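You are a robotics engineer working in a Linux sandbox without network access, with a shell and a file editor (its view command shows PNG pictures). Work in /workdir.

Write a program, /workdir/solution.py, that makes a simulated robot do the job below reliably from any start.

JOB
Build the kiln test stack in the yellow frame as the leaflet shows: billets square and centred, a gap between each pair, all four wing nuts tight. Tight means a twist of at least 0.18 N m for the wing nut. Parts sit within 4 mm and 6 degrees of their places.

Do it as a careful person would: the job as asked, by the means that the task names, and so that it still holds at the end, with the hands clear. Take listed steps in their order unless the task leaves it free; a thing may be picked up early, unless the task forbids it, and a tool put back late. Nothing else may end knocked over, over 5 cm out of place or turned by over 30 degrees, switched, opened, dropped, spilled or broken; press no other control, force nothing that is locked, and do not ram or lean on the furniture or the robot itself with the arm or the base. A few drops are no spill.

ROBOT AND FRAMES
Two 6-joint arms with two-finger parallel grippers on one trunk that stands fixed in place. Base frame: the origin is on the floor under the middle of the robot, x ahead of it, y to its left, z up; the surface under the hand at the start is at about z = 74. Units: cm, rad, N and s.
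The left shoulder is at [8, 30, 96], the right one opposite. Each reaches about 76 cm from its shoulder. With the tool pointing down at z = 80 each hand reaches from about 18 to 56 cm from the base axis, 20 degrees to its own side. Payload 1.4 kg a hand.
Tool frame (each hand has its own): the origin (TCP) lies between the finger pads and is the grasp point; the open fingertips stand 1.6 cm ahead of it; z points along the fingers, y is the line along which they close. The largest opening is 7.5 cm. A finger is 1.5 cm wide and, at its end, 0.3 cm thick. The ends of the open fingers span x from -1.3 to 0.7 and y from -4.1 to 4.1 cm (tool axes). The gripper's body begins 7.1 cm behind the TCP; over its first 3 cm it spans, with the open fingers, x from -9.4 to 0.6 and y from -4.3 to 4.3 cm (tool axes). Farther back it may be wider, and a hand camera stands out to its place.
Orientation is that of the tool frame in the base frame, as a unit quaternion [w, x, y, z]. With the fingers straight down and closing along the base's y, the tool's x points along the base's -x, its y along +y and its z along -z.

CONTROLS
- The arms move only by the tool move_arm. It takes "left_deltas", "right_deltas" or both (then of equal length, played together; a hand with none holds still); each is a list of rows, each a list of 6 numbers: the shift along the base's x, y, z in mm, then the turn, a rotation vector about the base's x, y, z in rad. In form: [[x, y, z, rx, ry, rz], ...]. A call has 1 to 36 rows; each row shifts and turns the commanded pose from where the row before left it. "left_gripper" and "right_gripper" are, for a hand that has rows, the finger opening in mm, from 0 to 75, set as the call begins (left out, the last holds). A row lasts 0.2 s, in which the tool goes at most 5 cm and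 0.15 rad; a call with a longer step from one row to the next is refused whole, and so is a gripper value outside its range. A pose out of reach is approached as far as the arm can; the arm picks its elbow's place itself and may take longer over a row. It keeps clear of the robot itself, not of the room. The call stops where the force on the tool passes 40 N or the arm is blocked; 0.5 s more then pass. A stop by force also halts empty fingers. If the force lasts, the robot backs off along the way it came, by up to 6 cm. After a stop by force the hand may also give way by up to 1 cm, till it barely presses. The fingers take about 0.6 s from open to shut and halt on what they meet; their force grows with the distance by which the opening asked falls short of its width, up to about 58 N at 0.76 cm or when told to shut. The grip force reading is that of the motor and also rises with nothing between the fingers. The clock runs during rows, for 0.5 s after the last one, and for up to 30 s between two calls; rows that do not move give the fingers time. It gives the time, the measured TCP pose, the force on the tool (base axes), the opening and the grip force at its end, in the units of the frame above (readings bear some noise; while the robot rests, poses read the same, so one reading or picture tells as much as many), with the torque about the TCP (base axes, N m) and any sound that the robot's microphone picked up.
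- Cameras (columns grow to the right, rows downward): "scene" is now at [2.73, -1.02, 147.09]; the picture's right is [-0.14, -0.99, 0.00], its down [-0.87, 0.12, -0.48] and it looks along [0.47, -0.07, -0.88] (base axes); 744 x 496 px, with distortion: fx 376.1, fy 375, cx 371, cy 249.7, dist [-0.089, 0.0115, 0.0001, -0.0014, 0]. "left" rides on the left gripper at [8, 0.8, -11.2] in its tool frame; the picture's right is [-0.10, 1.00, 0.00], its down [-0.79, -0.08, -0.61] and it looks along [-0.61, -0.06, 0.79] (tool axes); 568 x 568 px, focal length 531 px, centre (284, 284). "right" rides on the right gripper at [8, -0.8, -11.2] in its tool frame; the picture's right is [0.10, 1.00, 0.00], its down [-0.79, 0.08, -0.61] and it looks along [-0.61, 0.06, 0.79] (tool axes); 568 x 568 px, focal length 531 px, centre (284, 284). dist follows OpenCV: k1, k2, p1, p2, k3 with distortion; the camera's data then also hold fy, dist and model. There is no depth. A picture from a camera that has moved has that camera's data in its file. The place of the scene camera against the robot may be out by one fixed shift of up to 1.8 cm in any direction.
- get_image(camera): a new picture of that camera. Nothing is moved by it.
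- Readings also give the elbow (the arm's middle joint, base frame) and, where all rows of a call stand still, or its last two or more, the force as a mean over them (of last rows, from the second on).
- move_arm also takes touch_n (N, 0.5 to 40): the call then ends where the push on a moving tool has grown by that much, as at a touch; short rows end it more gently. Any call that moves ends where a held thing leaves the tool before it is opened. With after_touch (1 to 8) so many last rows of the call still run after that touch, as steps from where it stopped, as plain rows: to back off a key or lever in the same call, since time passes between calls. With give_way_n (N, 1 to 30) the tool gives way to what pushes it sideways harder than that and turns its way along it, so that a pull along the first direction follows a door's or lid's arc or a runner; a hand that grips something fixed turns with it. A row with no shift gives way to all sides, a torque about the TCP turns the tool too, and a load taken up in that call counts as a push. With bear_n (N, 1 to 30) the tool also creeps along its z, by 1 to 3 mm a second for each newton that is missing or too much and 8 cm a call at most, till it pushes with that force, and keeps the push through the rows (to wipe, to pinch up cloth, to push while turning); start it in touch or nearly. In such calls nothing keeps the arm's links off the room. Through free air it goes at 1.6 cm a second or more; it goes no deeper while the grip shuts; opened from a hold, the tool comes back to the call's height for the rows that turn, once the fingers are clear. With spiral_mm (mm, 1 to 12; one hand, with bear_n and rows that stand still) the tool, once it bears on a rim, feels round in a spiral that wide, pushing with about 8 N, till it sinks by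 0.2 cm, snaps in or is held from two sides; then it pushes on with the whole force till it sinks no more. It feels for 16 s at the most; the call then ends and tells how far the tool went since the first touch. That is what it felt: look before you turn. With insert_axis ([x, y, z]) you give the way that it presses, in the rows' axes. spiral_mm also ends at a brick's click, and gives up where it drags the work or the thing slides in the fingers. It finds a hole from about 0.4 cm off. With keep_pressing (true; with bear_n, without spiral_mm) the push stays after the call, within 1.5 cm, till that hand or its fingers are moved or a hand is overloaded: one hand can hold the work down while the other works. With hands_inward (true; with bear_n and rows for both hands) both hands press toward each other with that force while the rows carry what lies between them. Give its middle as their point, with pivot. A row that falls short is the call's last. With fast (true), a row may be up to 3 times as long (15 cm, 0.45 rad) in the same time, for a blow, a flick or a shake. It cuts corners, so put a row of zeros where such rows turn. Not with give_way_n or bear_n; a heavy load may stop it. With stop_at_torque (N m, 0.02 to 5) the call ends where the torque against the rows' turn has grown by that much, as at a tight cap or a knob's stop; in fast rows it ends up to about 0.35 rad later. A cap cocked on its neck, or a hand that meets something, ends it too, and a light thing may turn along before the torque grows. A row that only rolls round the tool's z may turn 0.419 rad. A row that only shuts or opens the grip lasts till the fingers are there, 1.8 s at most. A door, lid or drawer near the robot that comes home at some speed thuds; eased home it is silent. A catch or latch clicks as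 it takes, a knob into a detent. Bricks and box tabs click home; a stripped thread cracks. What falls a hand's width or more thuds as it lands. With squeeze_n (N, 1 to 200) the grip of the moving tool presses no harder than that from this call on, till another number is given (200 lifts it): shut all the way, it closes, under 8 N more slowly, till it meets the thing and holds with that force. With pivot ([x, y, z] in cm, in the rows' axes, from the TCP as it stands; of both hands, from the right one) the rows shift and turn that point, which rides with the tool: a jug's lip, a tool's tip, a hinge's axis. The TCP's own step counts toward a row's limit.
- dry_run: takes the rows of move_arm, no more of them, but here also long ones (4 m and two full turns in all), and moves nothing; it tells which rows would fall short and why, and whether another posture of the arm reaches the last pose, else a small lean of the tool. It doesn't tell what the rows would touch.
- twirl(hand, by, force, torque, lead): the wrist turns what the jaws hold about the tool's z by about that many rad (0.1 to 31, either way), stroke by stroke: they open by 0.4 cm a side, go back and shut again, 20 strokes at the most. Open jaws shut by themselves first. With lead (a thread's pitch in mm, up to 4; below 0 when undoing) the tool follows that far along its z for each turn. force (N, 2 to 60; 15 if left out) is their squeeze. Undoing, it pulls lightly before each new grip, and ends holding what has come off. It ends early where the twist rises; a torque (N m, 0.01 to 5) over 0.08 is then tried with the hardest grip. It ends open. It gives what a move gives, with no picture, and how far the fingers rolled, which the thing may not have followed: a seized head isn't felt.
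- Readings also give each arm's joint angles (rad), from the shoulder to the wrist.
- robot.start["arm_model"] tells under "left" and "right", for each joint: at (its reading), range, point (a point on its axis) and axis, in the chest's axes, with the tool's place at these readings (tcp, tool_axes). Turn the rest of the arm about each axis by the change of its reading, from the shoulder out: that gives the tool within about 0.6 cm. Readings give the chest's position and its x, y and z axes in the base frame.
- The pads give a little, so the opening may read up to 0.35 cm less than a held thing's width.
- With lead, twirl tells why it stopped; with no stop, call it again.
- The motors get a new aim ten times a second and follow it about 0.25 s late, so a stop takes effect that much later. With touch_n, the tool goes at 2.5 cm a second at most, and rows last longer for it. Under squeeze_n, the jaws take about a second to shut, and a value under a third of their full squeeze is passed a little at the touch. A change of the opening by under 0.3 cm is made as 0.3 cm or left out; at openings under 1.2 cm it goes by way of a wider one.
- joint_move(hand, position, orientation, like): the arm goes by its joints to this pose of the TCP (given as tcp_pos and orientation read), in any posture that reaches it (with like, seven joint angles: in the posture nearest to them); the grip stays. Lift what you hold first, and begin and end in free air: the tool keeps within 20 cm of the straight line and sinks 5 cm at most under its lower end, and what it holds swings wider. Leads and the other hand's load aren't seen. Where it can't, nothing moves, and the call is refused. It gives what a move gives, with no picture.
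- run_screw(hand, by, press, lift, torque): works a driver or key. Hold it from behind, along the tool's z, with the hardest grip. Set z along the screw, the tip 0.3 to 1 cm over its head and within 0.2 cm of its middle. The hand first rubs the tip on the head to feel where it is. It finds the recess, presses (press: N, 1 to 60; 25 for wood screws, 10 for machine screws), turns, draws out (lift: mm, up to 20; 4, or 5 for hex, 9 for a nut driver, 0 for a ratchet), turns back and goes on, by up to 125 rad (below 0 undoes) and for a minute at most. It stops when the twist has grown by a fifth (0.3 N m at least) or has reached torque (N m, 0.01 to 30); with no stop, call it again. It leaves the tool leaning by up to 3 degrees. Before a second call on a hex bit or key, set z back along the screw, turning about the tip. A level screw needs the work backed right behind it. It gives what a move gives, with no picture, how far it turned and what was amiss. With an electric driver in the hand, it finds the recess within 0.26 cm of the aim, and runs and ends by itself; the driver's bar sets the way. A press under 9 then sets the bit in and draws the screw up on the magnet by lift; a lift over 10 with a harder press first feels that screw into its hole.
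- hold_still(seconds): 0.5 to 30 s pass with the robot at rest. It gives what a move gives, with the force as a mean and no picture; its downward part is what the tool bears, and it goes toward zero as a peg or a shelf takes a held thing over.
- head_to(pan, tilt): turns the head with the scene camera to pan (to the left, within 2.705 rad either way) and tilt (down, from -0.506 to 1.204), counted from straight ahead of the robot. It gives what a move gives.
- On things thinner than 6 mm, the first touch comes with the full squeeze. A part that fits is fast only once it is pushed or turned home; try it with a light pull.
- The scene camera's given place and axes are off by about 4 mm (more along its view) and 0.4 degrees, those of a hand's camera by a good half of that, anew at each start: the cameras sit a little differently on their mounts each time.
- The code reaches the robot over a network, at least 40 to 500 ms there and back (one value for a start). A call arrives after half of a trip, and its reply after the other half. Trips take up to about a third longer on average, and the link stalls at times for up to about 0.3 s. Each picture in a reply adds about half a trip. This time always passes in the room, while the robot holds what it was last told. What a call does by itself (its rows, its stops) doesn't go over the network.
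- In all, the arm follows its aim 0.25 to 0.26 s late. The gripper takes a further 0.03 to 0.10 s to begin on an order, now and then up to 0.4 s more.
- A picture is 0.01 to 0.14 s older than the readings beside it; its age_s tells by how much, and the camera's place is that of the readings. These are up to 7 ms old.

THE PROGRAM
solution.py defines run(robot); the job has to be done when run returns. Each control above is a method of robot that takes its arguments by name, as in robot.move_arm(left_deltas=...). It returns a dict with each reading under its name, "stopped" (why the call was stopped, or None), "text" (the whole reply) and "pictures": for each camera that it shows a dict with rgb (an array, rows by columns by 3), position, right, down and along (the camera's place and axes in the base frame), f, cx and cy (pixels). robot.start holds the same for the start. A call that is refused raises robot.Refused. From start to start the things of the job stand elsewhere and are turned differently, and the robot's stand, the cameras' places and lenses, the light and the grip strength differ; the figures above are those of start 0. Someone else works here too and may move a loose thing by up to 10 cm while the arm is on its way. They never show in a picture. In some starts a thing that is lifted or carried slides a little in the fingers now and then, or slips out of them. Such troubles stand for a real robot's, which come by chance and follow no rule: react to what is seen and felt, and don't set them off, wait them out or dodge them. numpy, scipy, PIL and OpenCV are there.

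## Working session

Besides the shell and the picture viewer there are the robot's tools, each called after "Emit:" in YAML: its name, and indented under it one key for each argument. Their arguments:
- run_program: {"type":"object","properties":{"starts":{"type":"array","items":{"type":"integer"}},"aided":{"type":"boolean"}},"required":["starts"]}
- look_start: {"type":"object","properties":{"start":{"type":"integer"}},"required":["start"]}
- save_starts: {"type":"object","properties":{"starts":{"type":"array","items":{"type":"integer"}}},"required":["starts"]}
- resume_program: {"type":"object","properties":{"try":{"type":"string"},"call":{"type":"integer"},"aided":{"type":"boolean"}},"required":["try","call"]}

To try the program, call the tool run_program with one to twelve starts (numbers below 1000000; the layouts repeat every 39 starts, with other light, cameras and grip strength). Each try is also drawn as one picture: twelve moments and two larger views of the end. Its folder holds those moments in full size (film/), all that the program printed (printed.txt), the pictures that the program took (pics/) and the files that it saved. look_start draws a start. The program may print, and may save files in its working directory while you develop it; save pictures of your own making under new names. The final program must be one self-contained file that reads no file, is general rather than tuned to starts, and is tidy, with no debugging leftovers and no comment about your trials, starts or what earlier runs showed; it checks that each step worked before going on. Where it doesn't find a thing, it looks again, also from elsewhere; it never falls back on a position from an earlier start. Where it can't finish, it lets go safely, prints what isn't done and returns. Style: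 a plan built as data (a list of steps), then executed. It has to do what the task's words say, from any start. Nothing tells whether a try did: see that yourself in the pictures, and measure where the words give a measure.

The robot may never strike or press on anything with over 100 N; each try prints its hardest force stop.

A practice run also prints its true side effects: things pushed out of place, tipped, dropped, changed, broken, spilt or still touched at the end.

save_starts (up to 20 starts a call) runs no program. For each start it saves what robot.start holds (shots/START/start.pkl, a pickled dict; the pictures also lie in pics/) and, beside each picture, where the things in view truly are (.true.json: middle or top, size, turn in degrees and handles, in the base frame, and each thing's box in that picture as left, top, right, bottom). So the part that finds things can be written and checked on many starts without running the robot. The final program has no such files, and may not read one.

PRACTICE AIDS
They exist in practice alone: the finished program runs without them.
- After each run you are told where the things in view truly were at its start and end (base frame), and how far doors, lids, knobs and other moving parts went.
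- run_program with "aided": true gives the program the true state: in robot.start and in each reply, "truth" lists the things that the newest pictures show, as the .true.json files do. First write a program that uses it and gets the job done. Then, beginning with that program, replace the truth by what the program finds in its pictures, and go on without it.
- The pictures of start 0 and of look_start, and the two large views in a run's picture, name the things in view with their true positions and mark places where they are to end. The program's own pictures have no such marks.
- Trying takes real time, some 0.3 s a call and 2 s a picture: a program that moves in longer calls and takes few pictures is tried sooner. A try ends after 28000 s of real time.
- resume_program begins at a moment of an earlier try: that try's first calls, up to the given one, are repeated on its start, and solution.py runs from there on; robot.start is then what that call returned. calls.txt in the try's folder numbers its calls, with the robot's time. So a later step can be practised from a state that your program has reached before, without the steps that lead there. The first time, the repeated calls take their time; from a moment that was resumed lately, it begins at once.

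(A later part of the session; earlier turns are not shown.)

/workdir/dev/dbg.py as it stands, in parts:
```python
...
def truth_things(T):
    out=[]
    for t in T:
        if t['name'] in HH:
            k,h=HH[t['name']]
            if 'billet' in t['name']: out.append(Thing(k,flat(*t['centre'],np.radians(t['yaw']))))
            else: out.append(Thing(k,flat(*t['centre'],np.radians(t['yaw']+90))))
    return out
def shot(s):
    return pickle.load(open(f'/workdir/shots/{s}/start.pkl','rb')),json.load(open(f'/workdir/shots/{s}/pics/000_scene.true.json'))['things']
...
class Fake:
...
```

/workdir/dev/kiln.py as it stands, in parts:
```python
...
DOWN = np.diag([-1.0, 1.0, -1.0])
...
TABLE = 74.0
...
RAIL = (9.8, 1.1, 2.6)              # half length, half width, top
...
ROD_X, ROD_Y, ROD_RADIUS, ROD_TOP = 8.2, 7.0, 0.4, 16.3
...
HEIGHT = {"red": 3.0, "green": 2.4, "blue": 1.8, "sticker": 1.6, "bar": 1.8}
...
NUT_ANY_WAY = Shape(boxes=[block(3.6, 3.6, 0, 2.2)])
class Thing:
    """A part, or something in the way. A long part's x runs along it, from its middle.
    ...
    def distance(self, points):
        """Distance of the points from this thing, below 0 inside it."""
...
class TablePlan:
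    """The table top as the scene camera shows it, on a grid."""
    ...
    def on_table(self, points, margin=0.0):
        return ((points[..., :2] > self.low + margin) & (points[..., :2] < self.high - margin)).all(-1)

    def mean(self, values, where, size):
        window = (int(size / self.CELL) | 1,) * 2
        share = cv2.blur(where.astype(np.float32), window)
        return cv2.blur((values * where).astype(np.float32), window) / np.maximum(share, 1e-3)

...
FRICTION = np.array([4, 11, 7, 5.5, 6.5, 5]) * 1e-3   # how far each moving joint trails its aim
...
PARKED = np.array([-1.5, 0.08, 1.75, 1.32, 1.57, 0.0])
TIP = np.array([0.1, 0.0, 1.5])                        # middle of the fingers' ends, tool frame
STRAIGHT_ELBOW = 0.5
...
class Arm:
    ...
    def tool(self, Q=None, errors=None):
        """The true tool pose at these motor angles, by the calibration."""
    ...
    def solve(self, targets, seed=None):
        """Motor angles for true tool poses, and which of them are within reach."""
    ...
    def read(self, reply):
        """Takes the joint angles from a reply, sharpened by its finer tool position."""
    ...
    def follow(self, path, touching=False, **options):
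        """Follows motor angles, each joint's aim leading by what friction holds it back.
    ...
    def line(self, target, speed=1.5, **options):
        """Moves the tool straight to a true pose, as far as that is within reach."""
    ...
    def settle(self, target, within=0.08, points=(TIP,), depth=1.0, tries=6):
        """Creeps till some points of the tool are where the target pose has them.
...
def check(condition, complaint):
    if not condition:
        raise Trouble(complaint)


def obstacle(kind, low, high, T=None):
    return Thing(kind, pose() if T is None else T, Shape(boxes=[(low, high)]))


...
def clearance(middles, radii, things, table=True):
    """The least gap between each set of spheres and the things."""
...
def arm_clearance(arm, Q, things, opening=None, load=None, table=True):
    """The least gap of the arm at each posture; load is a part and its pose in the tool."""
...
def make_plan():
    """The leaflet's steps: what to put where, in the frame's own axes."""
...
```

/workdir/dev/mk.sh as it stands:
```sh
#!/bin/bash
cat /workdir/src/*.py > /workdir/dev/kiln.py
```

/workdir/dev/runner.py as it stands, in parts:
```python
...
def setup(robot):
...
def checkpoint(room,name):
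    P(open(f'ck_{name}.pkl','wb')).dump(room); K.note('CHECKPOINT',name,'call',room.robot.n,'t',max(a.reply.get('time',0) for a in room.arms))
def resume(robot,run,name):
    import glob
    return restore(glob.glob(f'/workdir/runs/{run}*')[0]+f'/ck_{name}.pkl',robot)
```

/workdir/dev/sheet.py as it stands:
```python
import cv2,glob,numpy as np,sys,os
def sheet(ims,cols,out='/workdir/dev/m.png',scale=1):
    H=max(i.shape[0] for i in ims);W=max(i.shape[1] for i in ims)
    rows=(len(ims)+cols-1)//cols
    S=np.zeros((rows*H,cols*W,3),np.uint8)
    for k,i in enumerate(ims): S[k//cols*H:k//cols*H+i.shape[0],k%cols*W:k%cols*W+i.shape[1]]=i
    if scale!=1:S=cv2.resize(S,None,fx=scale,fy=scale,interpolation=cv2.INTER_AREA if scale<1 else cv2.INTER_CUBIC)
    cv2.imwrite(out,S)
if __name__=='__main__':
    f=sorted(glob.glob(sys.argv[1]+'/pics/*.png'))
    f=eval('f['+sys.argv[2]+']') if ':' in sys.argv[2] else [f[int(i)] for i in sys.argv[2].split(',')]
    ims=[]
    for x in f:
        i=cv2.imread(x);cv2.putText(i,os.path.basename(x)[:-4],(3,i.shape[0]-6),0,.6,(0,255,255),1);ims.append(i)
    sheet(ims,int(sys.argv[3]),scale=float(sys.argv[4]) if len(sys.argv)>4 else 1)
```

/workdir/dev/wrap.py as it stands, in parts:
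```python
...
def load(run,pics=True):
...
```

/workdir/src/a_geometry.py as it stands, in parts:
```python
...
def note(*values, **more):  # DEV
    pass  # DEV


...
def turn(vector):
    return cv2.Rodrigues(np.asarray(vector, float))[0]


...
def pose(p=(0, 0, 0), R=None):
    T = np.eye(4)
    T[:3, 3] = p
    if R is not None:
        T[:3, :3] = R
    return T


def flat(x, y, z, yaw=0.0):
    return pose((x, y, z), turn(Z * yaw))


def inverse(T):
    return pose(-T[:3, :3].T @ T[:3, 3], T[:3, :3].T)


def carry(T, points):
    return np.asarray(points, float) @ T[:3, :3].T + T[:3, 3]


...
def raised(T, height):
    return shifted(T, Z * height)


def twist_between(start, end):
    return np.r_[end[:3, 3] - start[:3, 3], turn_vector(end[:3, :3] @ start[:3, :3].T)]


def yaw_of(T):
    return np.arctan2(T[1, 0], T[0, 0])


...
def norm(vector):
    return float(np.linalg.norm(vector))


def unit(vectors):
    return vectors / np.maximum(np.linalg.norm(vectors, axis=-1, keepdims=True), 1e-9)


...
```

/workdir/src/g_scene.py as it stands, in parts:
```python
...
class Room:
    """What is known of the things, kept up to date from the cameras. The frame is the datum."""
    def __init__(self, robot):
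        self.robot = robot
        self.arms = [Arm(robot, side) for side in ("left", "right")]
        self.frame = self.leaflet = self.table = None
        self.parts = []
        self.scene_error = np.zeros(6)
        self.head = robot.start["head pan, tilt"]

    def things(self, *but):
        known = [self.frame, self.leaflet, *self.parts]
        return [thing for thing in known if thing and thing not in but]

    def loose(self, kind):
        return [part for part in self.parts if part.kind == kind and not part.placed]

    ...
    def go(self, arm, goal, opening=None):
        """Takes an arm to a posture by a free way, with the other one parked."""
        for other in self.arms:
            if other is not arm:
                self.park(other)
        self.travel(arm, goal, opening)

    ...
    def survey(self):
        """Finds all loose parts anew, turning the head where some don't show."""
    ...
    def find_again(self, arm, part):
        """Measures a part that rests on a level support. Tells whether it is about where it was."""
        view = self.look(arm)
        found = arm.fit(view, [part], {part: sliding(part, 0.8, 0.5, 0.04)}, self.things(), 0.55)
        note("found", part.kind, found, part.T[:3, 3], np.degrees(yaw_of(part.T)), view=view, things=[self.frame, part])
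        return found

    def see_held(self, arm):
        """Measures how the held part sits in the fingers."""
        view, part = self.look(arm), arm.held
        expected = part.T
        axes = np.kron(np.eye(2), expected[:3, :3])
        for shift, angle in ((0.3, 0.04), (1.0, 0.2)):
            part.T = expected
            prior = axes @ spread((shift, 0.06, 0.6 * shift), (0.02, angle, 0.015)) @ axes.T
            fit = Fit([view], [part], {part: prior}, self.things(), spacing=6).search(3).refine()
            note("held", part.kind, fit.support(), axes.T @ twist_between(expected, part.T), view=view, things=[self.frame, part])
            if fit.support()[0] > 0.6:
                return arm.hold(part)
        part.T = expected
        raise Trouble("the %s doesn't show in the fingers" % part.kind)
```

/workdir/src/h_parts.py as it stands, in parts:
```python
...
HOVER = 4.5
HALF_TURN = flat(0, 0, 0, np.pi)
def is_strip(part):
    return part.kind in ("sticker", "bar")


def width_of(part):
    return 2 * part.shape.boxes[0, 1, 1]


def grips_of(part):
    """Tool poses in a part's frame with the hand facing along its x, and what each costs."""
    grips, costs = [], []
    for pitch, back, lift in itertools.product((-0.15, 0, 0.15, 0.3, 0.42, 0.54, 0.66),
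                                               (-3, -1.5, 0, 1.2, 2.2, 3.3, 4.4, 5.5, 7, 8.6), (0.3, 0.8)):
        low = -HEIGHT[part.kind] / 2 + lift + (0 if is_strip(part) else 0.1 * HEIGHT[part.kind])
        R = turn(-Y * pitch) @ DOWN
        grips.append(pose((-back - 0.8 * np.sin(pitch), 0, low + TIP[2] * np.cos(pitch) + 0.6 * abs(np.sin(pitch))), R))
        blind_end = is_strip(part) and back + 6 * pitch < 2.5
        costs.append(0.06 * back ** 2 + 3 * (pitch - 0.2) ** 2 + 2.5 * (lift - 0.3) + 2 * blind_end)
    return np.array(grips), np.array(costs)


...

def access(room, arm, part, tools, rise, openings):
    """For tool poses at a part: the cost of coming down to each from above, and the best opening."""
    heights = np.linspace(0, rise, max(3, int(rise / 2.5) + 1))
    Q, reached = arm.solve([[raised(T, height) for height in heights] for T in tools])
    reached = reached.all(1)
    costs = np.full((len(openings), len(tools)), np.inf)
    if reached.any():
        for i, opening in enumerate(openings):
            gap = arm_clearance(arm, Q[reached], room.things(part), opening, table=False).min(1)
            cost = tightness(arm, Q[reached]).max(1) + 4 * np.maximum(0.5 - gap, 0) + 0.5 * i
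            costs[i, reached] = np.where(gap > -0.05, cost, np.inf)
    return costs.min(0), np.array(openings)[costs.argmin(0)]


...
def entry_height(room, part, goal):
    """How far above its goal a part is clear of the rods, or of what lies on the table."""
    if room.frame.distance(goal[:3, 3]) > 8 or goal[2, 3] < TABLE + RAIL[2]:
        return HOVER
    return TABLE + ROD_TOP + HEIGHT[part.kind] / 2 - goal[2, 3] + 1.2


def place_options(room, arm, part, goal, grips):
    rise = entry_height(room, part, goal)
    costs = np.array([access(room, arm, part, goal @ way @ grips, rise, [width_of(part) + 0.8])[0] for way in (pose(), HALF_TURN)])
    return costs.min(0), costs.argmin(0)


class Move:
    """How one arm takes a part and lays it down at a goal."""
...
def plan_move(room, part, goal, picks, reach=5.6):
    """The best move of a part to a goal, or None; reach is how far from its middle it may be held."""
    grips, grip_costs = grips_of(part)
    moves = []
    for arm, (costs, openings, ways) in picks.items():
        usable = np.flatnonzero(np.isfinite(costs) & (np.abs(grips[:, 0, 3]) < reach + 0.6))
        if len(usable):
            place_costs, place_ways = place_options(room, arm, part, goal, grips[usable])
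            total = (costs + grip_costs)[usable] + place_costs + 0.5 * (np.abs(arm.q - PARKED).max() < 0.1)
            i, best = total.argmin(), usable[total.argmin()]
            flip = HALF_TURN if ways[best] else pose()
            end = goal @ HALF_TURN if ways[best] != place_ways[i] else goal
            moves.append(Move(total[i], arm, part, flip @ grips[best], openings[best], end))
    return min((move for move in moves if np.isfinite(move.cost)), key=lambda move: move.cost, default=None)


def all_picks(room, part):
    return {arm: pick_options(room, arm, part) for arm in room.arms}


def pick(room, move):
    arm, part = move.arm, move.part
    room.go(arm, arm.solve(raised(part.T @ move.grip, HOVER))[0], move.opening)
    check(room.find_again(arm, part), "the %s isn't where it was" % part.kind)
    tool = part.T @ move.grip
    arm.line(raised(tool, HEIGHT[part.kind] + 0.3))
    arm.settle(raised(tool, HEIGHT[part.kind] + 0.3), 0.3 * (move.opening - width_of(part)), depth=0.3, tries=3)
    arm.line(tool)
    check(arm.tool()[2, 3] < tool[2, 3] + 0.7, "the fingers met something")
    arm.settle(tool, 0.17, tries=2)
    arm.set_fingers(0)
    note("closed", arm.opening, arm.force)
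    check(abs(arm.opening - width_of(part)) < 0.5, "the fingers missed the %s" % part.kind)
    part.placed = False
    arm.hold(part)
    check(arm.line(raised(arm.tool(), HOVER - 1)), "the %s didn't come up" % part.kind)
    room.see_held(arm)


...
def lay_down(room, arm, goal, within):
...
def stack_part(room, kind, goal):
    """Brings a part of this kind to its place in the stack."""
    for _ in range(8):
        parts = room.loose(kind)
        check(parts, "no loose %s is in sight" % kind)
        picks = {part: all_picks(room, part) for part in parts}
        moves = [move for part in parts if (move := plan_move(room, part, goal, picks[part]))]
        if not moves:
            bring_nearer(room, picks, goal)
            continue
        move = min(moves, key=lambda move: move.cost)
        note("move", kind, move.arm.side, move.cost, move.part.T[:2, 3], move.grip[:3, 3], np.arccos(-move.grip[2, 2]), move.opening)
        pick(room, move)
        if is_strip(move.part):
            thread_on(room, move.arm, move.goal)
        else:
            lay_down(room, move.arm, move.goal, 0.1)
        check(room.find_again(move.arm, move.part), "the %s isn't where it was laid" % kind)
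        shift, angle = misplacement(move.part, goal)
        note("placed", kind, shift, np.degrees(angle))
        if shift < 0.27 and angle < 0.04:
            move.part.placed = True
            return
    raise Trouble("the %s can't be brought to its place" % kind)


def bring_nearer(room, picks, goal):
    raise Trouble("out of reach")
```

```bash
cd /workdir/runs/014_start39; grep -v " fit " notes.txt | tail -n +3 | cut -c1-150; cp film/$(ls film | tail -1) ../../dev/m.png; ls film
```

```text
29 CHECKPOINT cal call 29 t 67.10
29 move red right 0.23 [35.22 -36.75] [-1.53 0.00 0.71] 0.42 6.90
31 found red True [35.49 -36.98 75.50] 0.93 <1>
32 settle 0 0.20
33 settle 0 0.06
34 closed 5.17 [-2.20 -0.30 4.20]
36 held red (1.00 244) [-0.16 0.05 -0.05 | -0.7 -0.1 0.1] <2>
38 held red (0.92 226) [0.04 0.04 -0.04 | 0.0 -0.1 0.1] <3>
40 held red (0.99 243) [-0.01 -0.00 0.00 | 0.0 0.0 0.0] <4>
42 settle 2 0.08
43 down [-0.04 -0.04 0.03 | -0.1 -0.1 -0.0] [0.00 -1.10 -0.40]
46 found red True [42.61 -10.56 78.10] 89.69 <5>
46 placed red 0.06 0.05
46 CHECKPOINT 0 call 46 t 97.50
46 move red left 0.73 [33.07 6.99] [-1.53 0.00 0.71] 0.42 6.90
50 found red True [33.25 6.98 75.50] 9.25 <6>
51 settle 0 0.11
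52 settle 0 0.08
53 closed 5.17 [-1.40 0.50 1.70]
55 held red (0.97 231) [0.07 0.03 -0.04 | 0.3 -0.3 0.2] <7>
57 held red (0.88 208) [-0.03 -0.01 -0.01 | 0.0 0.1 -0.1] <8>
59 held red (0.79 187) [0.02 -0.00 -0.02 | 0.1 -0.0 -0.0] <9>
61 settle 2 0.08
62 down [0.02 0.02 0.00 | 0.0 -0.2 -0.1] [-0.80 0.90 3.50]
65 found red True [35.24 -10.56 78.10] -90.39 <10>
65 placed red 0.01 0.03
65 CHECKPOINT 1 call 65 t 140.10
65 move sticker left 0.88 [49.98 14.85] [1.44 -0.00 1.11] 0.30 3.90
67 found sticker True [49.98 14.91 74.80] 87.43 <11>
68 settle 0 0.08
69 settle 0 0.16
70 closed 2.09 [0.30 0.40 1.90]
72 held sticker (0.99 180) [-0.01 -0.01 0.00 | 0.0 0.1 0.0] <12>
74 held sticker (0.97 175) [0.08 -0.01 0.08 | 0.3 -0.4 -0.1] <13>
80 settle 6 0.13
81 held sticker (0.96 172) [0.00 0.00 0.00 | 0.1 -0.0 0.0] <14>
82 settle 1 0.07
83 dipped [-0.09 0.06 -0.72 | 0.2 0.8 -0.2] [-0.10 0.30 -0.10]
84 held sticker (0.96 172) [0.00 0.00 0.00 | 0.1 0.0 -0.0] <15>
84 heights [-0.82 -0.59] [-0.07 0.06 -0.71 | 0.1 0.8 -0.2]
85 down [0.01 0.03 0.29 | -0.3 0.1 0.1] [0.20 0.30 0.00]
88 found sticker True [39.06 -3.53 80.40] 179.71 <16>
88 placed sticker 0.10 0.08
88 CHECKPOINT 2 call 88 t 175.70
88 move sticker right 1.39 [52.54 -32.58] [1.44 -0.00 1.11] 0.30 3.90
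91 found sticker True [52.57 -32.93 74.80] 111.60 <17>
92 settle 0 0.17
93 settle 0 0.16
94 closed 2.10 [0.50 0.30 2.10]
96 held sticker (0.94 163) [0.21 0.01 0.00 | 0.1 0.8 -0.0] <18>
98 held sticker (0.95 167) [0.06 -0.01 0.05 | 0.0 -0.3 0.1] <19>
104 settle 6 0.17
105 held sticker (0.96 174) [-0.03 -0.01 -0.03 | 0.0 0.1 0.1] <20>
106 settle 1 0.06
107 dipped [-0.04 -0.08 -0.67 | -0.3 1.2 0.2] [0.00 -0.80 0.50]
108 held sticker (0.94 171) [-0.03 -0.00 -0.04 | -0.0 0.1 0.0] <21>
108 heights [-0.85 -0.54] [-0.03 -0.03 -0.69 | -0.3 1.1 0.3]
109 down [0.03 0.08 0.26 | 0.0 -0.1 0.3] [0.30 -0.50 0.30]
112 found sticker True [38.91 -17.59 80.40] 179.74 <22>
112 placed sticker 0.02 0.11
112 CHECKPOINT 3 call 112 t 218.00
112 move green right 0.40 [32.74 -27.00] [-0.33 0.00 0.95] 0.42 6.90
114 found green True [32.89 -27.04 75.20] -1.94 <23>
115 settle 0 0.02
116 settle 0 0.11
117 closed 5.15 [0.00 0.60 1.00]
119 held green (1.00 219) [0.06 -0.08 -0.03 | -0.1 0.0 0.0] <24>
121 held green (0.94 205) [0.27 0.02 -0.04 | 0.0 0.3 0.1] <25>
123 held green (1.00 215) [-0.17 0.01 -0.03 | -0.1 -0.5 -0.1] <26>
125 settle 2 0.07
126 down [0.00 -0.08 -0.02 | -0.1 0.1 -0.3] [1.00 -0.90 -1.30]
129 found green True [42.63 -10.85 82.40] 89.33 <27>
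129 placed green 0.24 0.31
129 CHECKPOINT 4 call 129 t 246.10
129 move green left 0.73 [34.98 25.07] [-1.53 0.00 0.95] 0.42 6.90
133 found green True [35.08 25.07 75.20] 11.22 <28>
134 settle 0 0.22
135 settle 0 0.05
136 closed 5.17 [0.30 0.20 2.30]
138 held green (1.00 227) [-0.04 0.07 -0.07 | 0.3 0.0 0.2] <29>
140 held green (0.88 206) [0.21 -0.03 -0.06 | -0.1 0.0 0.0] <30>
142 held green (0.75 177) [-0.04 0.02 0.02 | 0.3 0.3 -0.1] <31>
145 settle 3 0.08
146 down [0.05 -0.06 0.05 | -0.1 -0.1 0.0] [0.70 -3.20 -1.10]
149 found green True [35.28 -10.48 82.40] -90.31 <32>
149 placed green 0.09 0.05
149 CHECKPOINT 5 call 149 t 285.10
149 move sticker left 0.63 [66.54 19.11] [0.49 -0.00 1.05] 0.66 3.90
151 found sticker True [66.57 19.01 74.80] 161.49 <33>
152 settle 0 0.03
155 settle 2 0.20
156 closed 2.10 [-2.10 -0.10 -0.80]
158 held sticker (0.79 159) [-0.00 0.04 0.01 | -0.4 0.8 0.2] <34>
160 held sticker (0.93 191) [0.14 0.00 -0.04 | 0.1 -0.9 -0.3] <35>
162 settle 2 0.06
163 held sticker (0.93 187) [-0.01 0.00 -0.01 | 0.1 0.0 0.0] <36>
163 settle 0 0.06
164 dipped [-0.06 0.15 -0.93 | 1.0 1.0 0.1] [-0.90 1.10 0.70]
165 held sticker (0.89 181) [0.05 -0.01 0.03 | -0.0 -0.1 -0.0] <37>
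165 heights [-1.06 -0.75] [-0.11 0.17 -0.91 | 1.1 1.1 0.0]
166 down [-0.02 -0.04 0.19 | -0.2 -0.1 0.1] [0.60 0.00 0.20]
169 found sticker True [39.06 -3.64 84.40] 179.75 <38>
169 placed sticker 0.10 0.12
169 CHECKPOINT 6 call 169 t 316.10
00_0s.png
01_19s.png
02_44s.png
03_65s.png
04_88s.png
05_116s.png
06_130s.png
07_160s.png
08_195s.png
09_230s.png
10_276s.png
11_316s.png
```

```bash
cd /workdir/dev; cat > ov.py <<'E'
import sys,glob,cv2
from sheet import sheet
d=sorted(glob.glob(f'/workdir/runs/{sys.argv[1]}*'))[0]
sheet([cv2.imread(f'{d}/ov/{int(i):03d}.jpg') for i in sys.argv[2].split(',')],int(sys.argv[3]),scale=float(sys.argv[4]) if len(sys.argv)>4 else 1)
E
python3 ov.py 014 24,25,26,27,36,37 3 0.9; grep " fit " ../runs/014*/notes.txt | sed -n '13,200p' | awk '{print $1,$4,$5,$6,$7}' | tr '\n' ';'
```

```text
31 (red) 1.00 250 4.83;38 (frame) 0.94 135 5.65;40 (frame) 0.90 275 1.68;46 (frame) 0.92 466 0.90;46 (red) 1.00 219 0.13;50 (frame) 0.79 100 1.40;50 (red) 1.00 253 1.70;55 (frame) 0.83 103 0.81;57 (frame) 0.89 112 1.19;59 (frame) 0.90 148 1.15;65 (frame) 0.88 262 4.36;65 (red) 0.94 205 0.16;67 (frame) 0.81 233 4.06;67 (sticker) 1.00 214 0.35;72 (frame) 0.73 114 1.36;74 (frame) 0.90 103 1.40;81 (frame) 0.93 114 2.74;84 (frame) 0.95 111 0.99;88 (frame) 0.97 184 1.22;88 (sticker) 1.00 161 0.14;91 (sticker) 1.00 220 1.12;98 (frame) 0.94 94 0.62;105 (frame) 0.96 105 1.14;108 (frame) 0.95 99 1.68;112 (frame) 0.99 187 4.45;112 (sticker) 1.00 162 0.10;114 (frame) 0.84 157 0.40;114 (green) 1.00 236 0.27;121 (frame) 0.90 128 0.31;123 (frame) 0.92 193 0.63;129 (frame) 0.89 232 3.06;129 (green) 0.98 205 0.55;133 (green) 1.00 248 0.92;149 (frame) 0.85 169 1.19;149 (green) 0.93 198 0.09;151 (sticker) 1.00 218 6.61;169 (sticker) 0.97 175 0.40;
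```

View /workdir/dev/m.png

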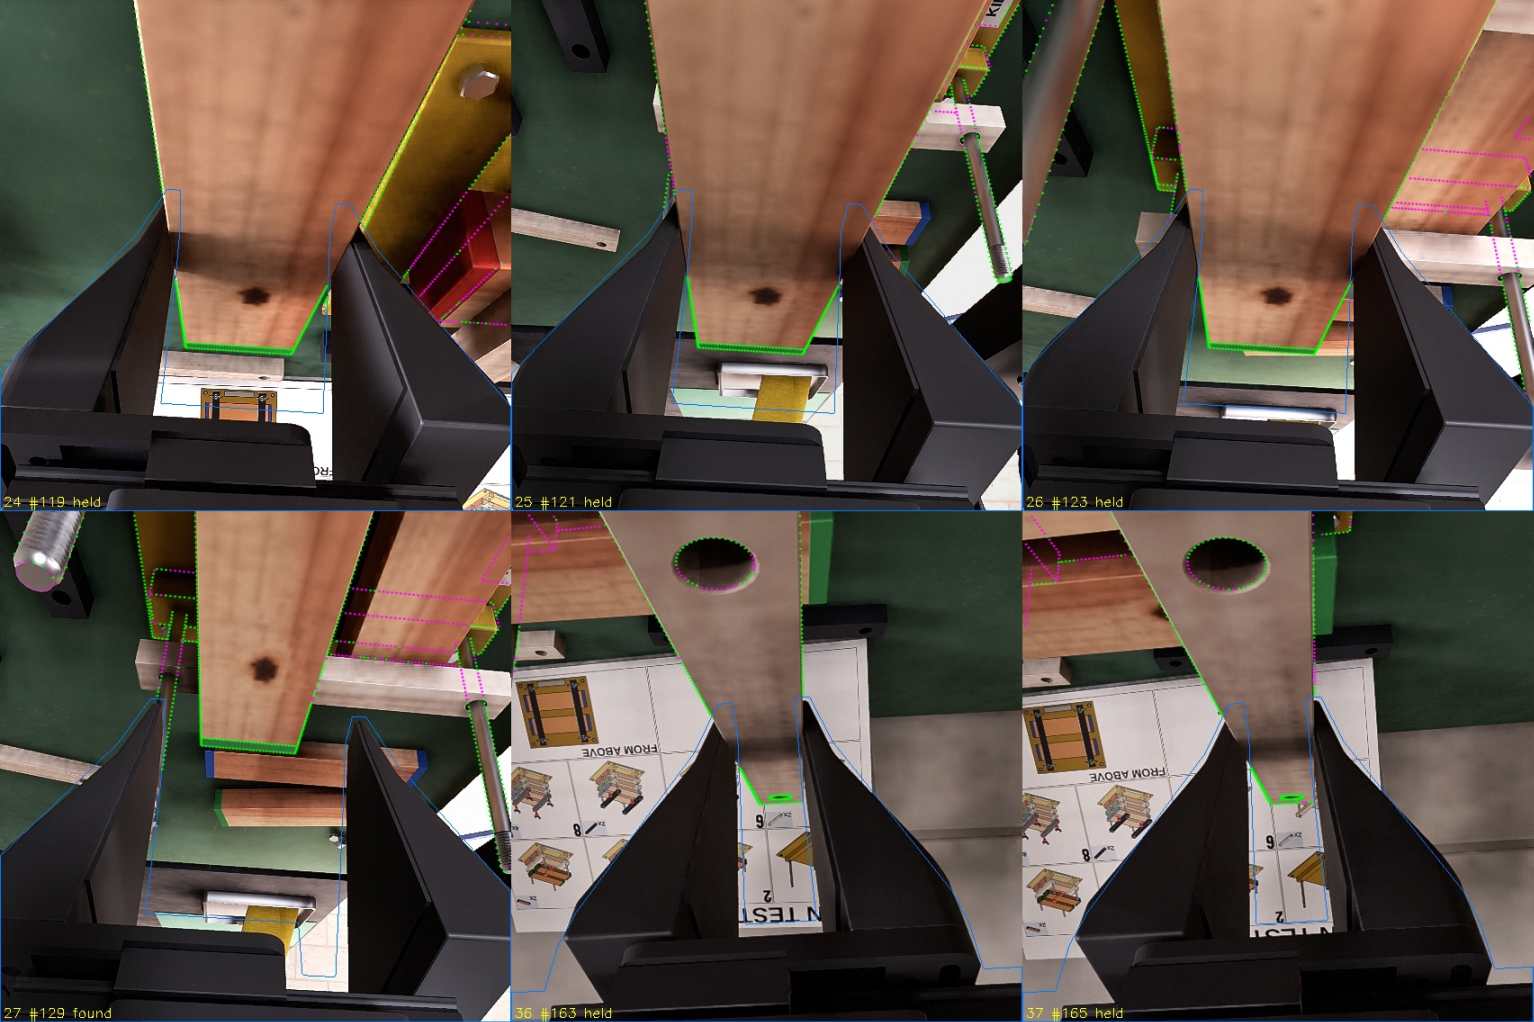

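```bash
cd /workdir; python3 - <<'E'
s=open('src/h_parts.py').read()
s=s.replace('''        blind_end = is_strip(part) and back + 6 * pitch < 2.5
''','''        x, _, z = carry(inverse(grips[-1]), (-ROD_X - 0.2 if is_strip(part) else -9.6, 0, HEIGHT[part.kind] / 2))
        blind_end = (8 - x) / (11.2 + z) < 0.21
''').replace("+ 2 * blind_end)","+ 3 * blind_end)")
a=s.index('def bring_nearer')
s=s[:a]
open('src/h_parts.py','w').write(s)
E
cat > src/i_nearer.py <<'E'
# ---------------------------------------------------------------- parts that lie badly

def table_gap(room, part, poses):
    """The least gap of a part, lying at each of the poses, from other things and the table's edge."""
    local = np.array([(x, y, 0) for x in np.linspace(-1, 1, 13) for y in (-1, 0, 1)]) * part.shape.boxes[0, 1]
    points = local @ poses[..., :3, :3].swapaxes(-1, -2) + poses[..., None, :3, 3]
    points[..., 2] = TABLE + 0.5
    gap = clearance(points, np.zeros(len(local)), room.things(part), table=False)
    return np.where(room.table.on_table(points, 1.0).all(-1), gap, -1.0)


def best_of(costs, count):
    order = np.argsort(costs)[:count]
    return order[np.isfinite(costs[order])]


def plan_relay(room, part, goal, picks):
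    """A move to a spot on the table from where the part can be taken to its goal, or None."""
    grips, grip_costs = grips_of(part)
    random = np.random.default_rng(len(room.tried))
    x, y, _ = part.T[:3, 3]
    spots = np.array([flat(*values) for values in random.uniform(
        (28, y - 32, TABLE + HEIGHT[part.kind] / 2, -1.3), (56, y + 32, TABLE + HEIGHT[part.kind] / 2, 1.3), (1500, 4))])
    spots = spots[table_gap(room, part, spots) > 1.2]
    spots = spots[np.argsort(np.linalg.norm(spots[:, :2, 3] - (x, y), axis=1) + random.uniform(0, 25, len(spots)))[:120]]
    if not len(spots):
        return None
    opening = width_of(part) + 1.7
    onward = np.full(len(spots), np.inf)
    for arm in room.arms:
        costs = place_options(room, arm, part, goal, grips)[0] + grip_costs
        for i in best_of(np.where(np.abs(grips[:, 0, 3]) < 5, costs, np.inf), 2):
            onward = np.minimum(onward, costs[i] + access(room, arm, part, spots @ grips[i], HOVER, [opening], 0.12)[0])
    spots, onward = spots[np.isfinite(onward)], onward[np.isfinite(onward)]
    moves = []
    for arm, (costs, openings, ways) in picks.items():
        for i in best_of(costs + grip_costs, 4 if len(spots) else 0):
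            flip = HALF_TURN if ways[i] else pose()
            total = onward + access(room, arm, part, spots @ grips[i], HOVER, [opening])[0]
            total += costs[i] + grip_costs[i] + 0.03 * np.linalg.norm(spots[:, :2, 3] - (x, y), axis=1)
            moves.append(Move(total.min(), arm, part, flip @ grips[i], openings[i], spots[total.argmin()] @ flip))
    return cheapest(moves)


def trailing(T, hole, paths, wheelbase):
    """Poses of a strip that is pulled by a hole along each path, its far end trailing."""
    toward = np.tile(np.sign(hole) * T[:3, 0], (len(paths), 1))
    poses = np.tile(T, (*paths.shape[:2], 1, 1))
    for i in range(1, paths.shape[1]):
        toward = unit(paths[:, i] - paths[:, i - 1] + wheelbase * toward)
        poses[:, i, :3, 0] = np.sign(hole) * toward
        poses[:, i, :3, 1] = np.cross(Z, poses[:, i, :3, 0])
        poses[:, i, :2, 3] = (paths[:, i] - abs(hole) * toward)[:, :2]
    return poses


def stretch(arm, poses, grip):
    """How far out the wrist has to be to take a strip at these poses."""
    wrists = [poses[..., :2, :] @ (way @ grip @ (-4.4, 0, -22, 1)) for way in (pose(), HALF_TURN)]
    return np.linalg.norm(np.array(wrists) - arm.points[0, :2], axis=-1).min(0)


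def poking(point, R):
    """The tool pose that has the lowest corner of the shut fingers at a point."""
    corners = np.array([(x, y, TIP[2]) for x in (-0.47, 0.63) for y in (-0.27, 0.27)]) @ R.T
    lowest = corners[corners[:, 2] < corners[:, 2].min() + 0.05].mean(0)
    return pose(point - lowest, R)


class Drag:
    """How one arm pulls a strip over the table with its fingertips in a hole."""

    def __init__(self, cost, arm, part, hole, R, path):
        self.cost, self.arm, self.part, self.hole, self.R, self.path = cost, arm, part, hole, R, path

    def start(self):
        return carry(self.part.T, (self.hole, 0, HEIGHT[self.part.kind] / 2))


def plan_drag(room, part):
    random = np.random.default_rng(len(room.tried))
    grips, grip_costs = grips_of(part)
    usual = grips[np.argmin(grip_costs)]
    drags = []
    for arm, hole in itertools.product(room.arms, (-ROD_X, ROD_X)):
        start = carry(part.T, (hole, 0, HEIGHT[part.kind] / 2))
        bearing = np.arctan2(*(start - arm.points[0])[1::-1])
        leans = np.array(list(itertools.product((0, -0.3, 0.3, -0.6, 0.6), range(len(POKES)))))
        Rs = np.array([turn(Z * (bearing + swing)) @ turn(-Y * POKES[int(i)][0]) @ DOWN @ turn(Z * POKES[int(i)][1]) for swing, i in leans])
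        costs = access(room, arm, part, [poking(start - 0.5 * Z, R) for R in Rs], 3.5, [0.0], 0.1)[0]
        costs += 0.4 * np.abs(leans[:, 0]) + 0.25 * leans[:, 1]
        if not np.isfinite(costs).any():
            continue
        angles = bearing + np.pi + random.uniform(-1.7, 1.7, (400, 1)) * (1, 0.6) + random.normal(0, 0.4, (400, 2)) * (0, 1)
        legs = np.dstack([np.cos(angles), np.sin(angles), 0 * angles]) * random.uniform(1.5, 16, (400, 2, 1))
        paths = start + np.cumsum(np.repeat(np.concatenate([0 * legs[:, :1], legs / 8], 1), (1, 8, 8), 1), 1)
        outcomes = np.array([trailing(part.T, hole, paths, wheelbase) for wheelbase in (12.5, 25)])
        gaps = table_gap(room, part, outcomes)
        travel = np.linalg.norm(paths - start, axis=2)
        short = np.maximum(np.minimum(1.2, gaps[..., :1] - 0.3 + 0.1 * travel) - gaps, 0).max((0, 2))
        scores = 0.3 * np.maximum(stretch(arm, outcomes[:, :, -1], usual).mean(0), 43) + 5 * short + 0.03 * np.abs(legs).sum((1, 2))
        scores[(short > 0.6) | (travel[:, -1] < 4)] = np.inf
        for i, j in itertools.product(best_of(costs, 4), best_of(scores, 14)):
            drags.append(Drag(costs[i] + scores[j], arm, part, hole, Rs[i], paths[j] - start))
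    for drag in sorted(drags, key=lambda drag: drag.cost)[:150]:
        Q, reached = drag.arm.solve([poking(drag.start() + shift - 0.3 * Z, drag.R) for shift in drag.path[::2]])
        if reached.all() and arm_clearance(drag.arm, Q, room.things(part), 0.0).min() > 0.3:
            return drag
    return None


POKES = ((0.6, 0), (0.78, 0), (0.9, 0.8), (0.9, -0.8), (1.08, 0.95), (1.08, -0.95))      # pitch, roll


def pull_over(room, drag):
    arm, part = drag.arm, drag.part
    room.go(arm, arm.solve(poking(drag.start() + 3 * Z, drag.R))[0], 0.0)
    check(room.find_again(arm, part), "the %s isn't where it was" % part.kind)
    start = drag.start()
    arm.line(poking(start + 0.6 * Z, drag.R))
    arm.settle(poking(start + 0.6 * Z, drag.R), 0.12, depth=0.3, tries=4)
    arm.line(poking(start - 0.7 * Z, drag.R), 0.6, touching=True)
    note("poked", twist_between(poking(start, drag.R), arm.tool()), arm.force)
    shifts = np.vstack([np.linspace(a, b, int(norm(b - a) / 0.7) + 2)[1:] for a, b in zip(drag.path, drag.path[1:])])
    arm.slack = np.clip(arm.slack, -2 * FRICTION, 2 * FRICTION)
    arm.follow(arm.solve([poking(start + shift - 0.7 * Z, drag.R) for shift in shifts], arm.q)[0], touching=True)
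    note("dragged", twist_between(poking(start + drag.path[-1], drag.R), arm.tool()), arm.force, drag.path[[8, 16], :2])
    arm.line(raised(arm.tool(), 4))
    for wheelbase in (12.5, 18, 1000):
        note("expected", wheelbase, (lambda T: (T[:2, 3], np.degrees(yaw_of(T))))(trailing(part.T, drag.hole, (start + drag.path)[None], wheelbase)[0, -1]))
    room.survey()


def bring_nearer(room, picks, goal):
    """Lays one of the parts where it can be taken from, or else pulls one nearer."""
    room.tried.append(goal)
    move = cheapest([plan_relay(room, part, goal, options) for part, options in picks.items()
                     if any(np.isfinite(costs).any() for costs, _, _ in options.values())])
    if move:
        note("relay", move.arm.side, move.cost, move.part.T[:2, 3], move.grip[:3, 3], np.arccos(-move.grip[2, 2]), move.goal[:2, 3], np.degrees(yaw_of(move.goal)))
        pick(room, move)
        lay_down(room, move.arm, move.goal, 0.3)
        return
    drag = cheapest([plan_drag(room, part) for part in picks])
    check(drag, "no part of that kind is within reach")
    note("drag", drag.arm.side, drag.cost, drag.start(), np.arccos(-drag.R[2, 2]), drag.path[[8, 16], :2])
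    pull_over(room, drag)


E
python3 - <<'E'
s=open('/workdir/src/h_parts.py').read()
s=s.replace('''def access(room, arm, part, tools, rise, openings):''','''def access(room, arm, part, tools, rise, openings, spare=0.0):''')
s=s.replace('''    reached = reached.all(1)
''','''    reached = reached.all(1) & (Q[..., 2] > STRAIGHT_ELBOW + spare).all(1)
''')
s=s.replace('''    return min((move for move in moves if np.isfinite(move.cost)), key=lambda move: move.cost, default=None)
''','''    return cheapest(moves)


def cheapest(plans):
    return min((plan for plan in plans if plan and np.isfinite(plan.cost)), key=lambda plan: plan.cost, default=None)
''')
s=s.replace('''        moves = [move for part in parts if (move := plan_move(room, part, goal, picks[part]))]
        if not moves:
            bring_nearer(room, picks, goal)
            continue
        move = min(moves, key=lambda move: move.cost)
''','''        move = cheapest([plan_move(room, part, goal, picks[part]) for part in parts])
        if not move:
            bring_nearer(room, picks, goal)
            continue
''')
s=s.replace('''    if room.frame.distance(goal[:3, 3]) > 8 or goal[2, 3] < TABLE + RAIL[2]:''','''    if goal[2, 3] < TABLE + RAIL[2]:''')
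open('/workdir/src/h_parts.py','w').write(s)
s=open('/workdir/src/g_scene.py').read()
s=s.replace("        self.parts = []\n","        self.parts, self.tried = [], []\n")
open('/workdir/src/g_scene.py','w').write(s)
E
bash dev/mk.sh; cd dev; cat > p7.py <<'E'
from dbg import *
FR=pickle.load(open('FR.pkl','rb'))
def room_of(s):
    S,tr=shot(s); r=Room(Fake(S)); r.frame=Thing('frame',flat(round((FR[s][0]-3)/5)*5+3,round(FR[s][1]/5)*5,74)); x,y=r.frame.T[:2,3]
    r.leaflet=obstacle('leaflet',(x+28,y-25,74),(x+40,y+22,103))
    r.parts=truth_things(tr)+[Thing('nut',flat(*t['centre'][:2],74),NUT_ANY_WAY) for t in tr if t['name']=='wing nut']
    r.table=TablePlan.__new__(TablePlan); r.table.low=np.array([max(x-21,19),y-64]); r.table.high=np.array([x+50,y+64])
    for a in r.arms: a.q=PARKED.copy()
    return r
deg=lambda R:np.degrees(np.arccos(-R[2,2]))
if __name__=='__main__':
  for s in eval(sys.argv[1]):
    r=room_of(s); o=''; t0=time.time()
    for f,kind,T in make_plan()[:12]:
        goal=r.frame.T@T; o+=' '+kind[0]
        for it in range(5):
            parts=r.loose(kind); picks={p:all_picks(r,p) for p in parts}; p=None
            if not parts: o+='?'; break
            m=cheapest([plan_move(r,p,goal,picks[p]) for p in parts])
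            if m: p=m.part; o+=m.arm.side[0].upper()+('%.0f'%m.cost if m.cost>2.5 else ''); break
            r.tried.append(0)
            m=cheapest([plan_relay(r,p,goal,picks[p]) for p in parts if any(np.isfinite(c).any() for c,_,_ in picks[p].values())])
            if m: m.part.T=m.goal; o+='[y%.0f]'%abs(m.grip[0,3]); continue
            d=cheapest([plan_drag(r,p) for p in parts])
            if d: o+='[d%.0f]'%deg(d.R); d.part.T=trailing(d.part.T,d.hole,(d.start()+d.path)[None],15)[0,-1]; continue
            o+='[FAIL]'; p=parts[0]; break
        else: o+='[LOOP]'; p=parts[0]
        if p: p.T=goal; p.placed=True
    print(s,r.frame.T[:2,3].astype(int),'%.0fs'%(time.time()-t0),o,flush=True)
E
export OMP_NUM_THREADS=1; (timeout 560 python3 p7.py 'range(0,39,2)' > o1.txt 2>&1 & timeout 560 python3 p7.py 'range(1,39,2)' > o2.txt 2>&1; wait); sort -n o1.txt o2.txt
```

```text
0 [ 38 -10] 12s  rR rL sL sR gR gL sL s[d34]R bL bR bR b[d45]L5
1 [ 38 -15] 13s  rR rR3 sR sR gR gL3 sL s[d34][y2]R4 bR bL3 bR bR
2 [43 10] 17s  rL rR sL sR gL gR s[d34]L s[d34]R bL bR b[d34]L b[d45]L
3 [48 -5] 22s  rR rL sR s[y3]R3 gR4 gL4 s[d34]L s[d34]R6 bR bL b[d34]R b[d52]L4
4 [33 -5] 11s  rR4 rR5 sR sL3 gL6 g[y0]R sL s? bL4 bR5 bR bR
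5 [43 10] 18s  rL rR sL sR gL gR s[d34][y2]L4 s[d34]L bL bR bL4 b[d45]R
6 [43 -5] 14s  rR rL sL sR gR gL sR4 s[d34]L bL bR bR3 b[d34]R
7 [ 43 -15] 19s  rR rL sR s[y2]R4 gR gL4 s[d34]L s[d45]R bR bL bR4 b[d34]R
8 [ 43 -20] 20s  rR rR3 sR s[y2]R4 gR gR6 sL sR3 bR bL b[d34]L3 b[d34]R
9 [ 38 -15] 14s  rR rR3 sR sR gR gL3 sL s[d34][y2]R4 bR bL3 bR b[d45]R
10 [33 -5] 15s  rR4 r[y2]L sR sR g[y0]R g[y0]L sL sL bR4 bL4 bL bR
11 [43  0] 13s  rL rR sL sR gR gL s[d34]R s[d34]L bL bR bR5 b[d34]R
12 [48 -5] 15s  rR rL sR s[y2]R3 gR4 gL4 s[d34]R s[d52]L4 bR bL b[d34]L b[d45]L4
13 [ 38 -10] 10s  rL rR sL sR gR gL4 sL s[d34]R bR bL4 bR bR5
14 [ 43 -10] 16s  rR rL sR s[y2]R4 gR gL s[d34]R s[d34][y2]R3 bR bL bR b[d34]R
15 [ 48 -15] 21s  rR rR3 sR3 s[d34]R gR3 g[y3]R3 s[d34]L s[d34][y2]R3 bR bL3 b[d62]L b[d52][y2]R4
16 [ 38 -15] 14s  rL rR sR s[y2]R3 gR gL3 s[d34]L s[d52]R bR bL3 bR bR
17 [ 33 -15] 18s  r[y0]R r[y0]L sR sR g[y0]R g[y0]L sL s[y2]R4 bR bR6 bR bR
18 [38  0] 10s  rR rL sL sR gR gL sL s[d34]R bL4 bR4 bR bL
19 [ 38 -10] 9s  rL rR sL sR gR gL4 sL sR bR3 bL bR bR
20 [ 48 -10] 16s  rR rL sR3 s[y2]R3 gR5 gL4 s[d45]L s[d45][d45][d45]R bR bL bL4 b[d34]R
21 [43 10] 12s  rL rR sL sR gL gR sL s[d34]R bL bR b[d34]L b[d34]L
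22 [ 33 -10] 14s  rR3 r[y0]L sL sR g[y0]R g[y2]L sL sR bR4 bR7 bR bL3
23 [ 48 -10] 18s  rR rL sR s[d34]R gR4 gL4 s[d34]L s[d34][y2]R3 bR bL b[d45]L b[d45]R
24 [43 -5] 11s  rL rR sL sR gR gL sR s[d34]L bL bR bR4 b[d34]R
25 [ 38 -20] 13s  rR rR4 sR sR4 gR gL5 sR4 s[d34][y2]R5 bR bL4 bR b[y7]R3
26 [48 -5] 17s  rR rL sR s[y0]R3 gR4 gL4 s[d34]L s[d62]R bR bL b[d34]R b[d52]R
27 [38  0] 10s  rL rR sL sR gL gR sL sR bL4 bR4 bR bR5
28 [33 -5] 12s  rR5 r[y2]R sR sR gL g[y0]R sL sL bL4 bR4 bL bR3
29 [ 38 -10] 10s  rL rR sL sR gR gL sL sR bR3 bL bL bR
30 [33 -5] 15s  rR7 r[y0]R sR sR g[y2]R g[y2]L sL sL bR4 bL4 bR bR3
31 [ 43 -15] 13s  rR rL sR sR3 gR gL4 sL s[y2]R3 bR bL bR5 b[d52][y2]R4
32 [ 43 -15] 15s  rR rL sR sR4 gR gL4 s[d34]L s[d34][y2]R4 bR bL bR b[d34]R
33 [ 43 -10] 16s  rR rL sR s[y2]R4 gR gL sR4 s[d34][y2]R3 bR bL bL6 b[d45]R
34 [ 38 -10] 10s  rR rR5 sL sR gR4 gL sL sR3 bR bL4 bR bR4
35 [38  5] 11s  rL rR5 sL sR gL3 gR3 sR8 s[d34]L bL3 bR bR b[y9]L
36 [ 38 -10] 11s  rR rR4 sL sR gR gL sL sR bL bR bR5 b[y7]R3
37 [48 -5] 19s  rR rL sR s[d34][y2]R3 gR4 gL4 s[d34]L s[d34]R bR bL b[d34]L b[d52]L4
38 [38  5] 10s  rL rR6 sL sR gL3 gR3 sL sR bL3 bR3 bL b[d45]L
```

```bash
cd /workdir; cat > solution.py <<'E'
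import sys; sys.path.insert(0,'/workdir/dev')
import kiln as K, runner as R, traceback
def run(robot):
    robot=R.setup(robot)
    room=R.resume(robot,'014','6'); room.tried=[]
    try:
        for i,(f,kind,T) in enumerate(K.make_plan()):
            if i<=6: continue
            f(room,kind,room.frame.T@T)
            R.checkpoint(room,i)
    except Exception:
        print(traceback.format_exc()[-600:])
E
tail -2 runs/014*/calls.txt
```

```text
168 316.1 s move_arm
169 316.2 s get_image
```

Emit:
resume_program:
  try: "014_start39"
  call: 169

```text
start 39: the program ran to its end; ended at 504 s after 98 calls; force stops 0; side effects: none; picture: runs/015_start39/film.png
truly, at the start (base frame, cm): red-ended billet middle [32.0, 7.5, 75.5], turned 10.0 degrees; red-ended billet middle [34.4, -36.1, 75.5], turned 1.0 degrees; drilled sticker middle [48.9, 15.4, 74.8], turned -2.0 degrees; drilled sticker middle [51.6, -31.9, 74.8], turned -158.0 degrees; green-ended billet middle [31.9, -26.4, 75.2], turned -2.0 degrees; green-ended billet middle [33.9, 25.5, 75.2], turned 12.0 degrees; drilled sticker middle [65.3, 19.7, 74.8], turned -108.0 degrees; drilled sticker middle [61.2, -32.6, 74.8], turned -2.0 degrees; blue-ended billet middle [35.0, 16.1, 74.9], turned 0.0 degrees; blue-ended billet middle [37.5, -46.1, 74.9], turned 3.0 degrees; clamp bar middle [53.5, -10.7, 74.9], turned 3.0 degrees; clamp bar middle [60.6, -4.3, 74.9], turned -3.0 degrees; wing nut middle [27.3, 35.6, 74.8], turned -12.0 degrees; wing nut middle [52.9, 36.2, 74.8], turned -112.0 degrees; wing nut middle [24.2, -54.9, 74.8], turned 59.0 degrees; wing nut middle [38.5, -52.4, 75.1], turned -8.0 degrees
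truly, at the end (base frame, cm): red-ended billet middle [34.3, -9.9, 78.1], turned -90.0 degrees; red-ended billet middle [41.7, -10.2, 78.1], turned 90.0 degrees; drilled sticker middle [38.0, -2.9, 80.4], turned 90.0 degrees; drilled sticker middle [37.9, -17.0, 80.4], turned -90.0 degrees; green-ended billet middle [41.7, -10.5, 82.4], turned 90.0 degrees; green-ended billet middle [34.3, -9.8, 82.4], turned -90.0 degrees; drilled sticker middle [38.1, -3.0, 84.4], turned -90.0 degrees; drilled sticker middle [37.9, -17.0, 84.4], turned -90.0 degrees; blue-ended billet middle [34.2, -10.0, 86.1], turned -90.0 degrees; blue-ended billet middle [41.7, -10.1, 86.1], turned 90.0 degrees; clamp bar middle [38.0, -2.9, 87.9], turned -90.0 degrees; clamp bar middle [60.6, -4.3, 74.9], turned -3.0 degrees; wing nut middle [27.3, 35.6, 74.8], turned -12.0 degrees; wing nut middle [52.9, 36.2, 74.8], turned -112.0 degrees; wing nut middle [24.2, -54.9, 74.8], turned 59.0 degrees; wing nut middle [38.5, -52.4, 75.1], turned -8.0 degrees
nd,room.frame.T@T)
    ~^^^^^^^^^^^^^^^^^^^^^^^^^^
  File "/workdir/dev/kiln.py", line 1453, in stack_part
    bring_nearer(room, picks, goal)
    ~~~~~~~~~~~~^^^^^^^^^^^^^^^^^^^
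  File "/workdir/dev/kiln.py", line 1610, in bring_nearer
    pick(room, move)
    ~~~~^^^^^^^^^^^^
  File "/workdir/dev/kiln.py", line 1360, in pick
    check(arm.tool()[2, 3] < tool[2, 3] + 0.7, "the fingers met something")
    ~~~~~^^^^^^^^^^^^^^^^^^^^^^^^^^^^^^^^^^^^^^^^^^^^^^^^^^^^^^^^^^^^^^^^^^
  File "/workdir/dev/kiln.py", line 989, in check
    raise Trouble(complaint)
kiln.Trouble: the fingers met something
```

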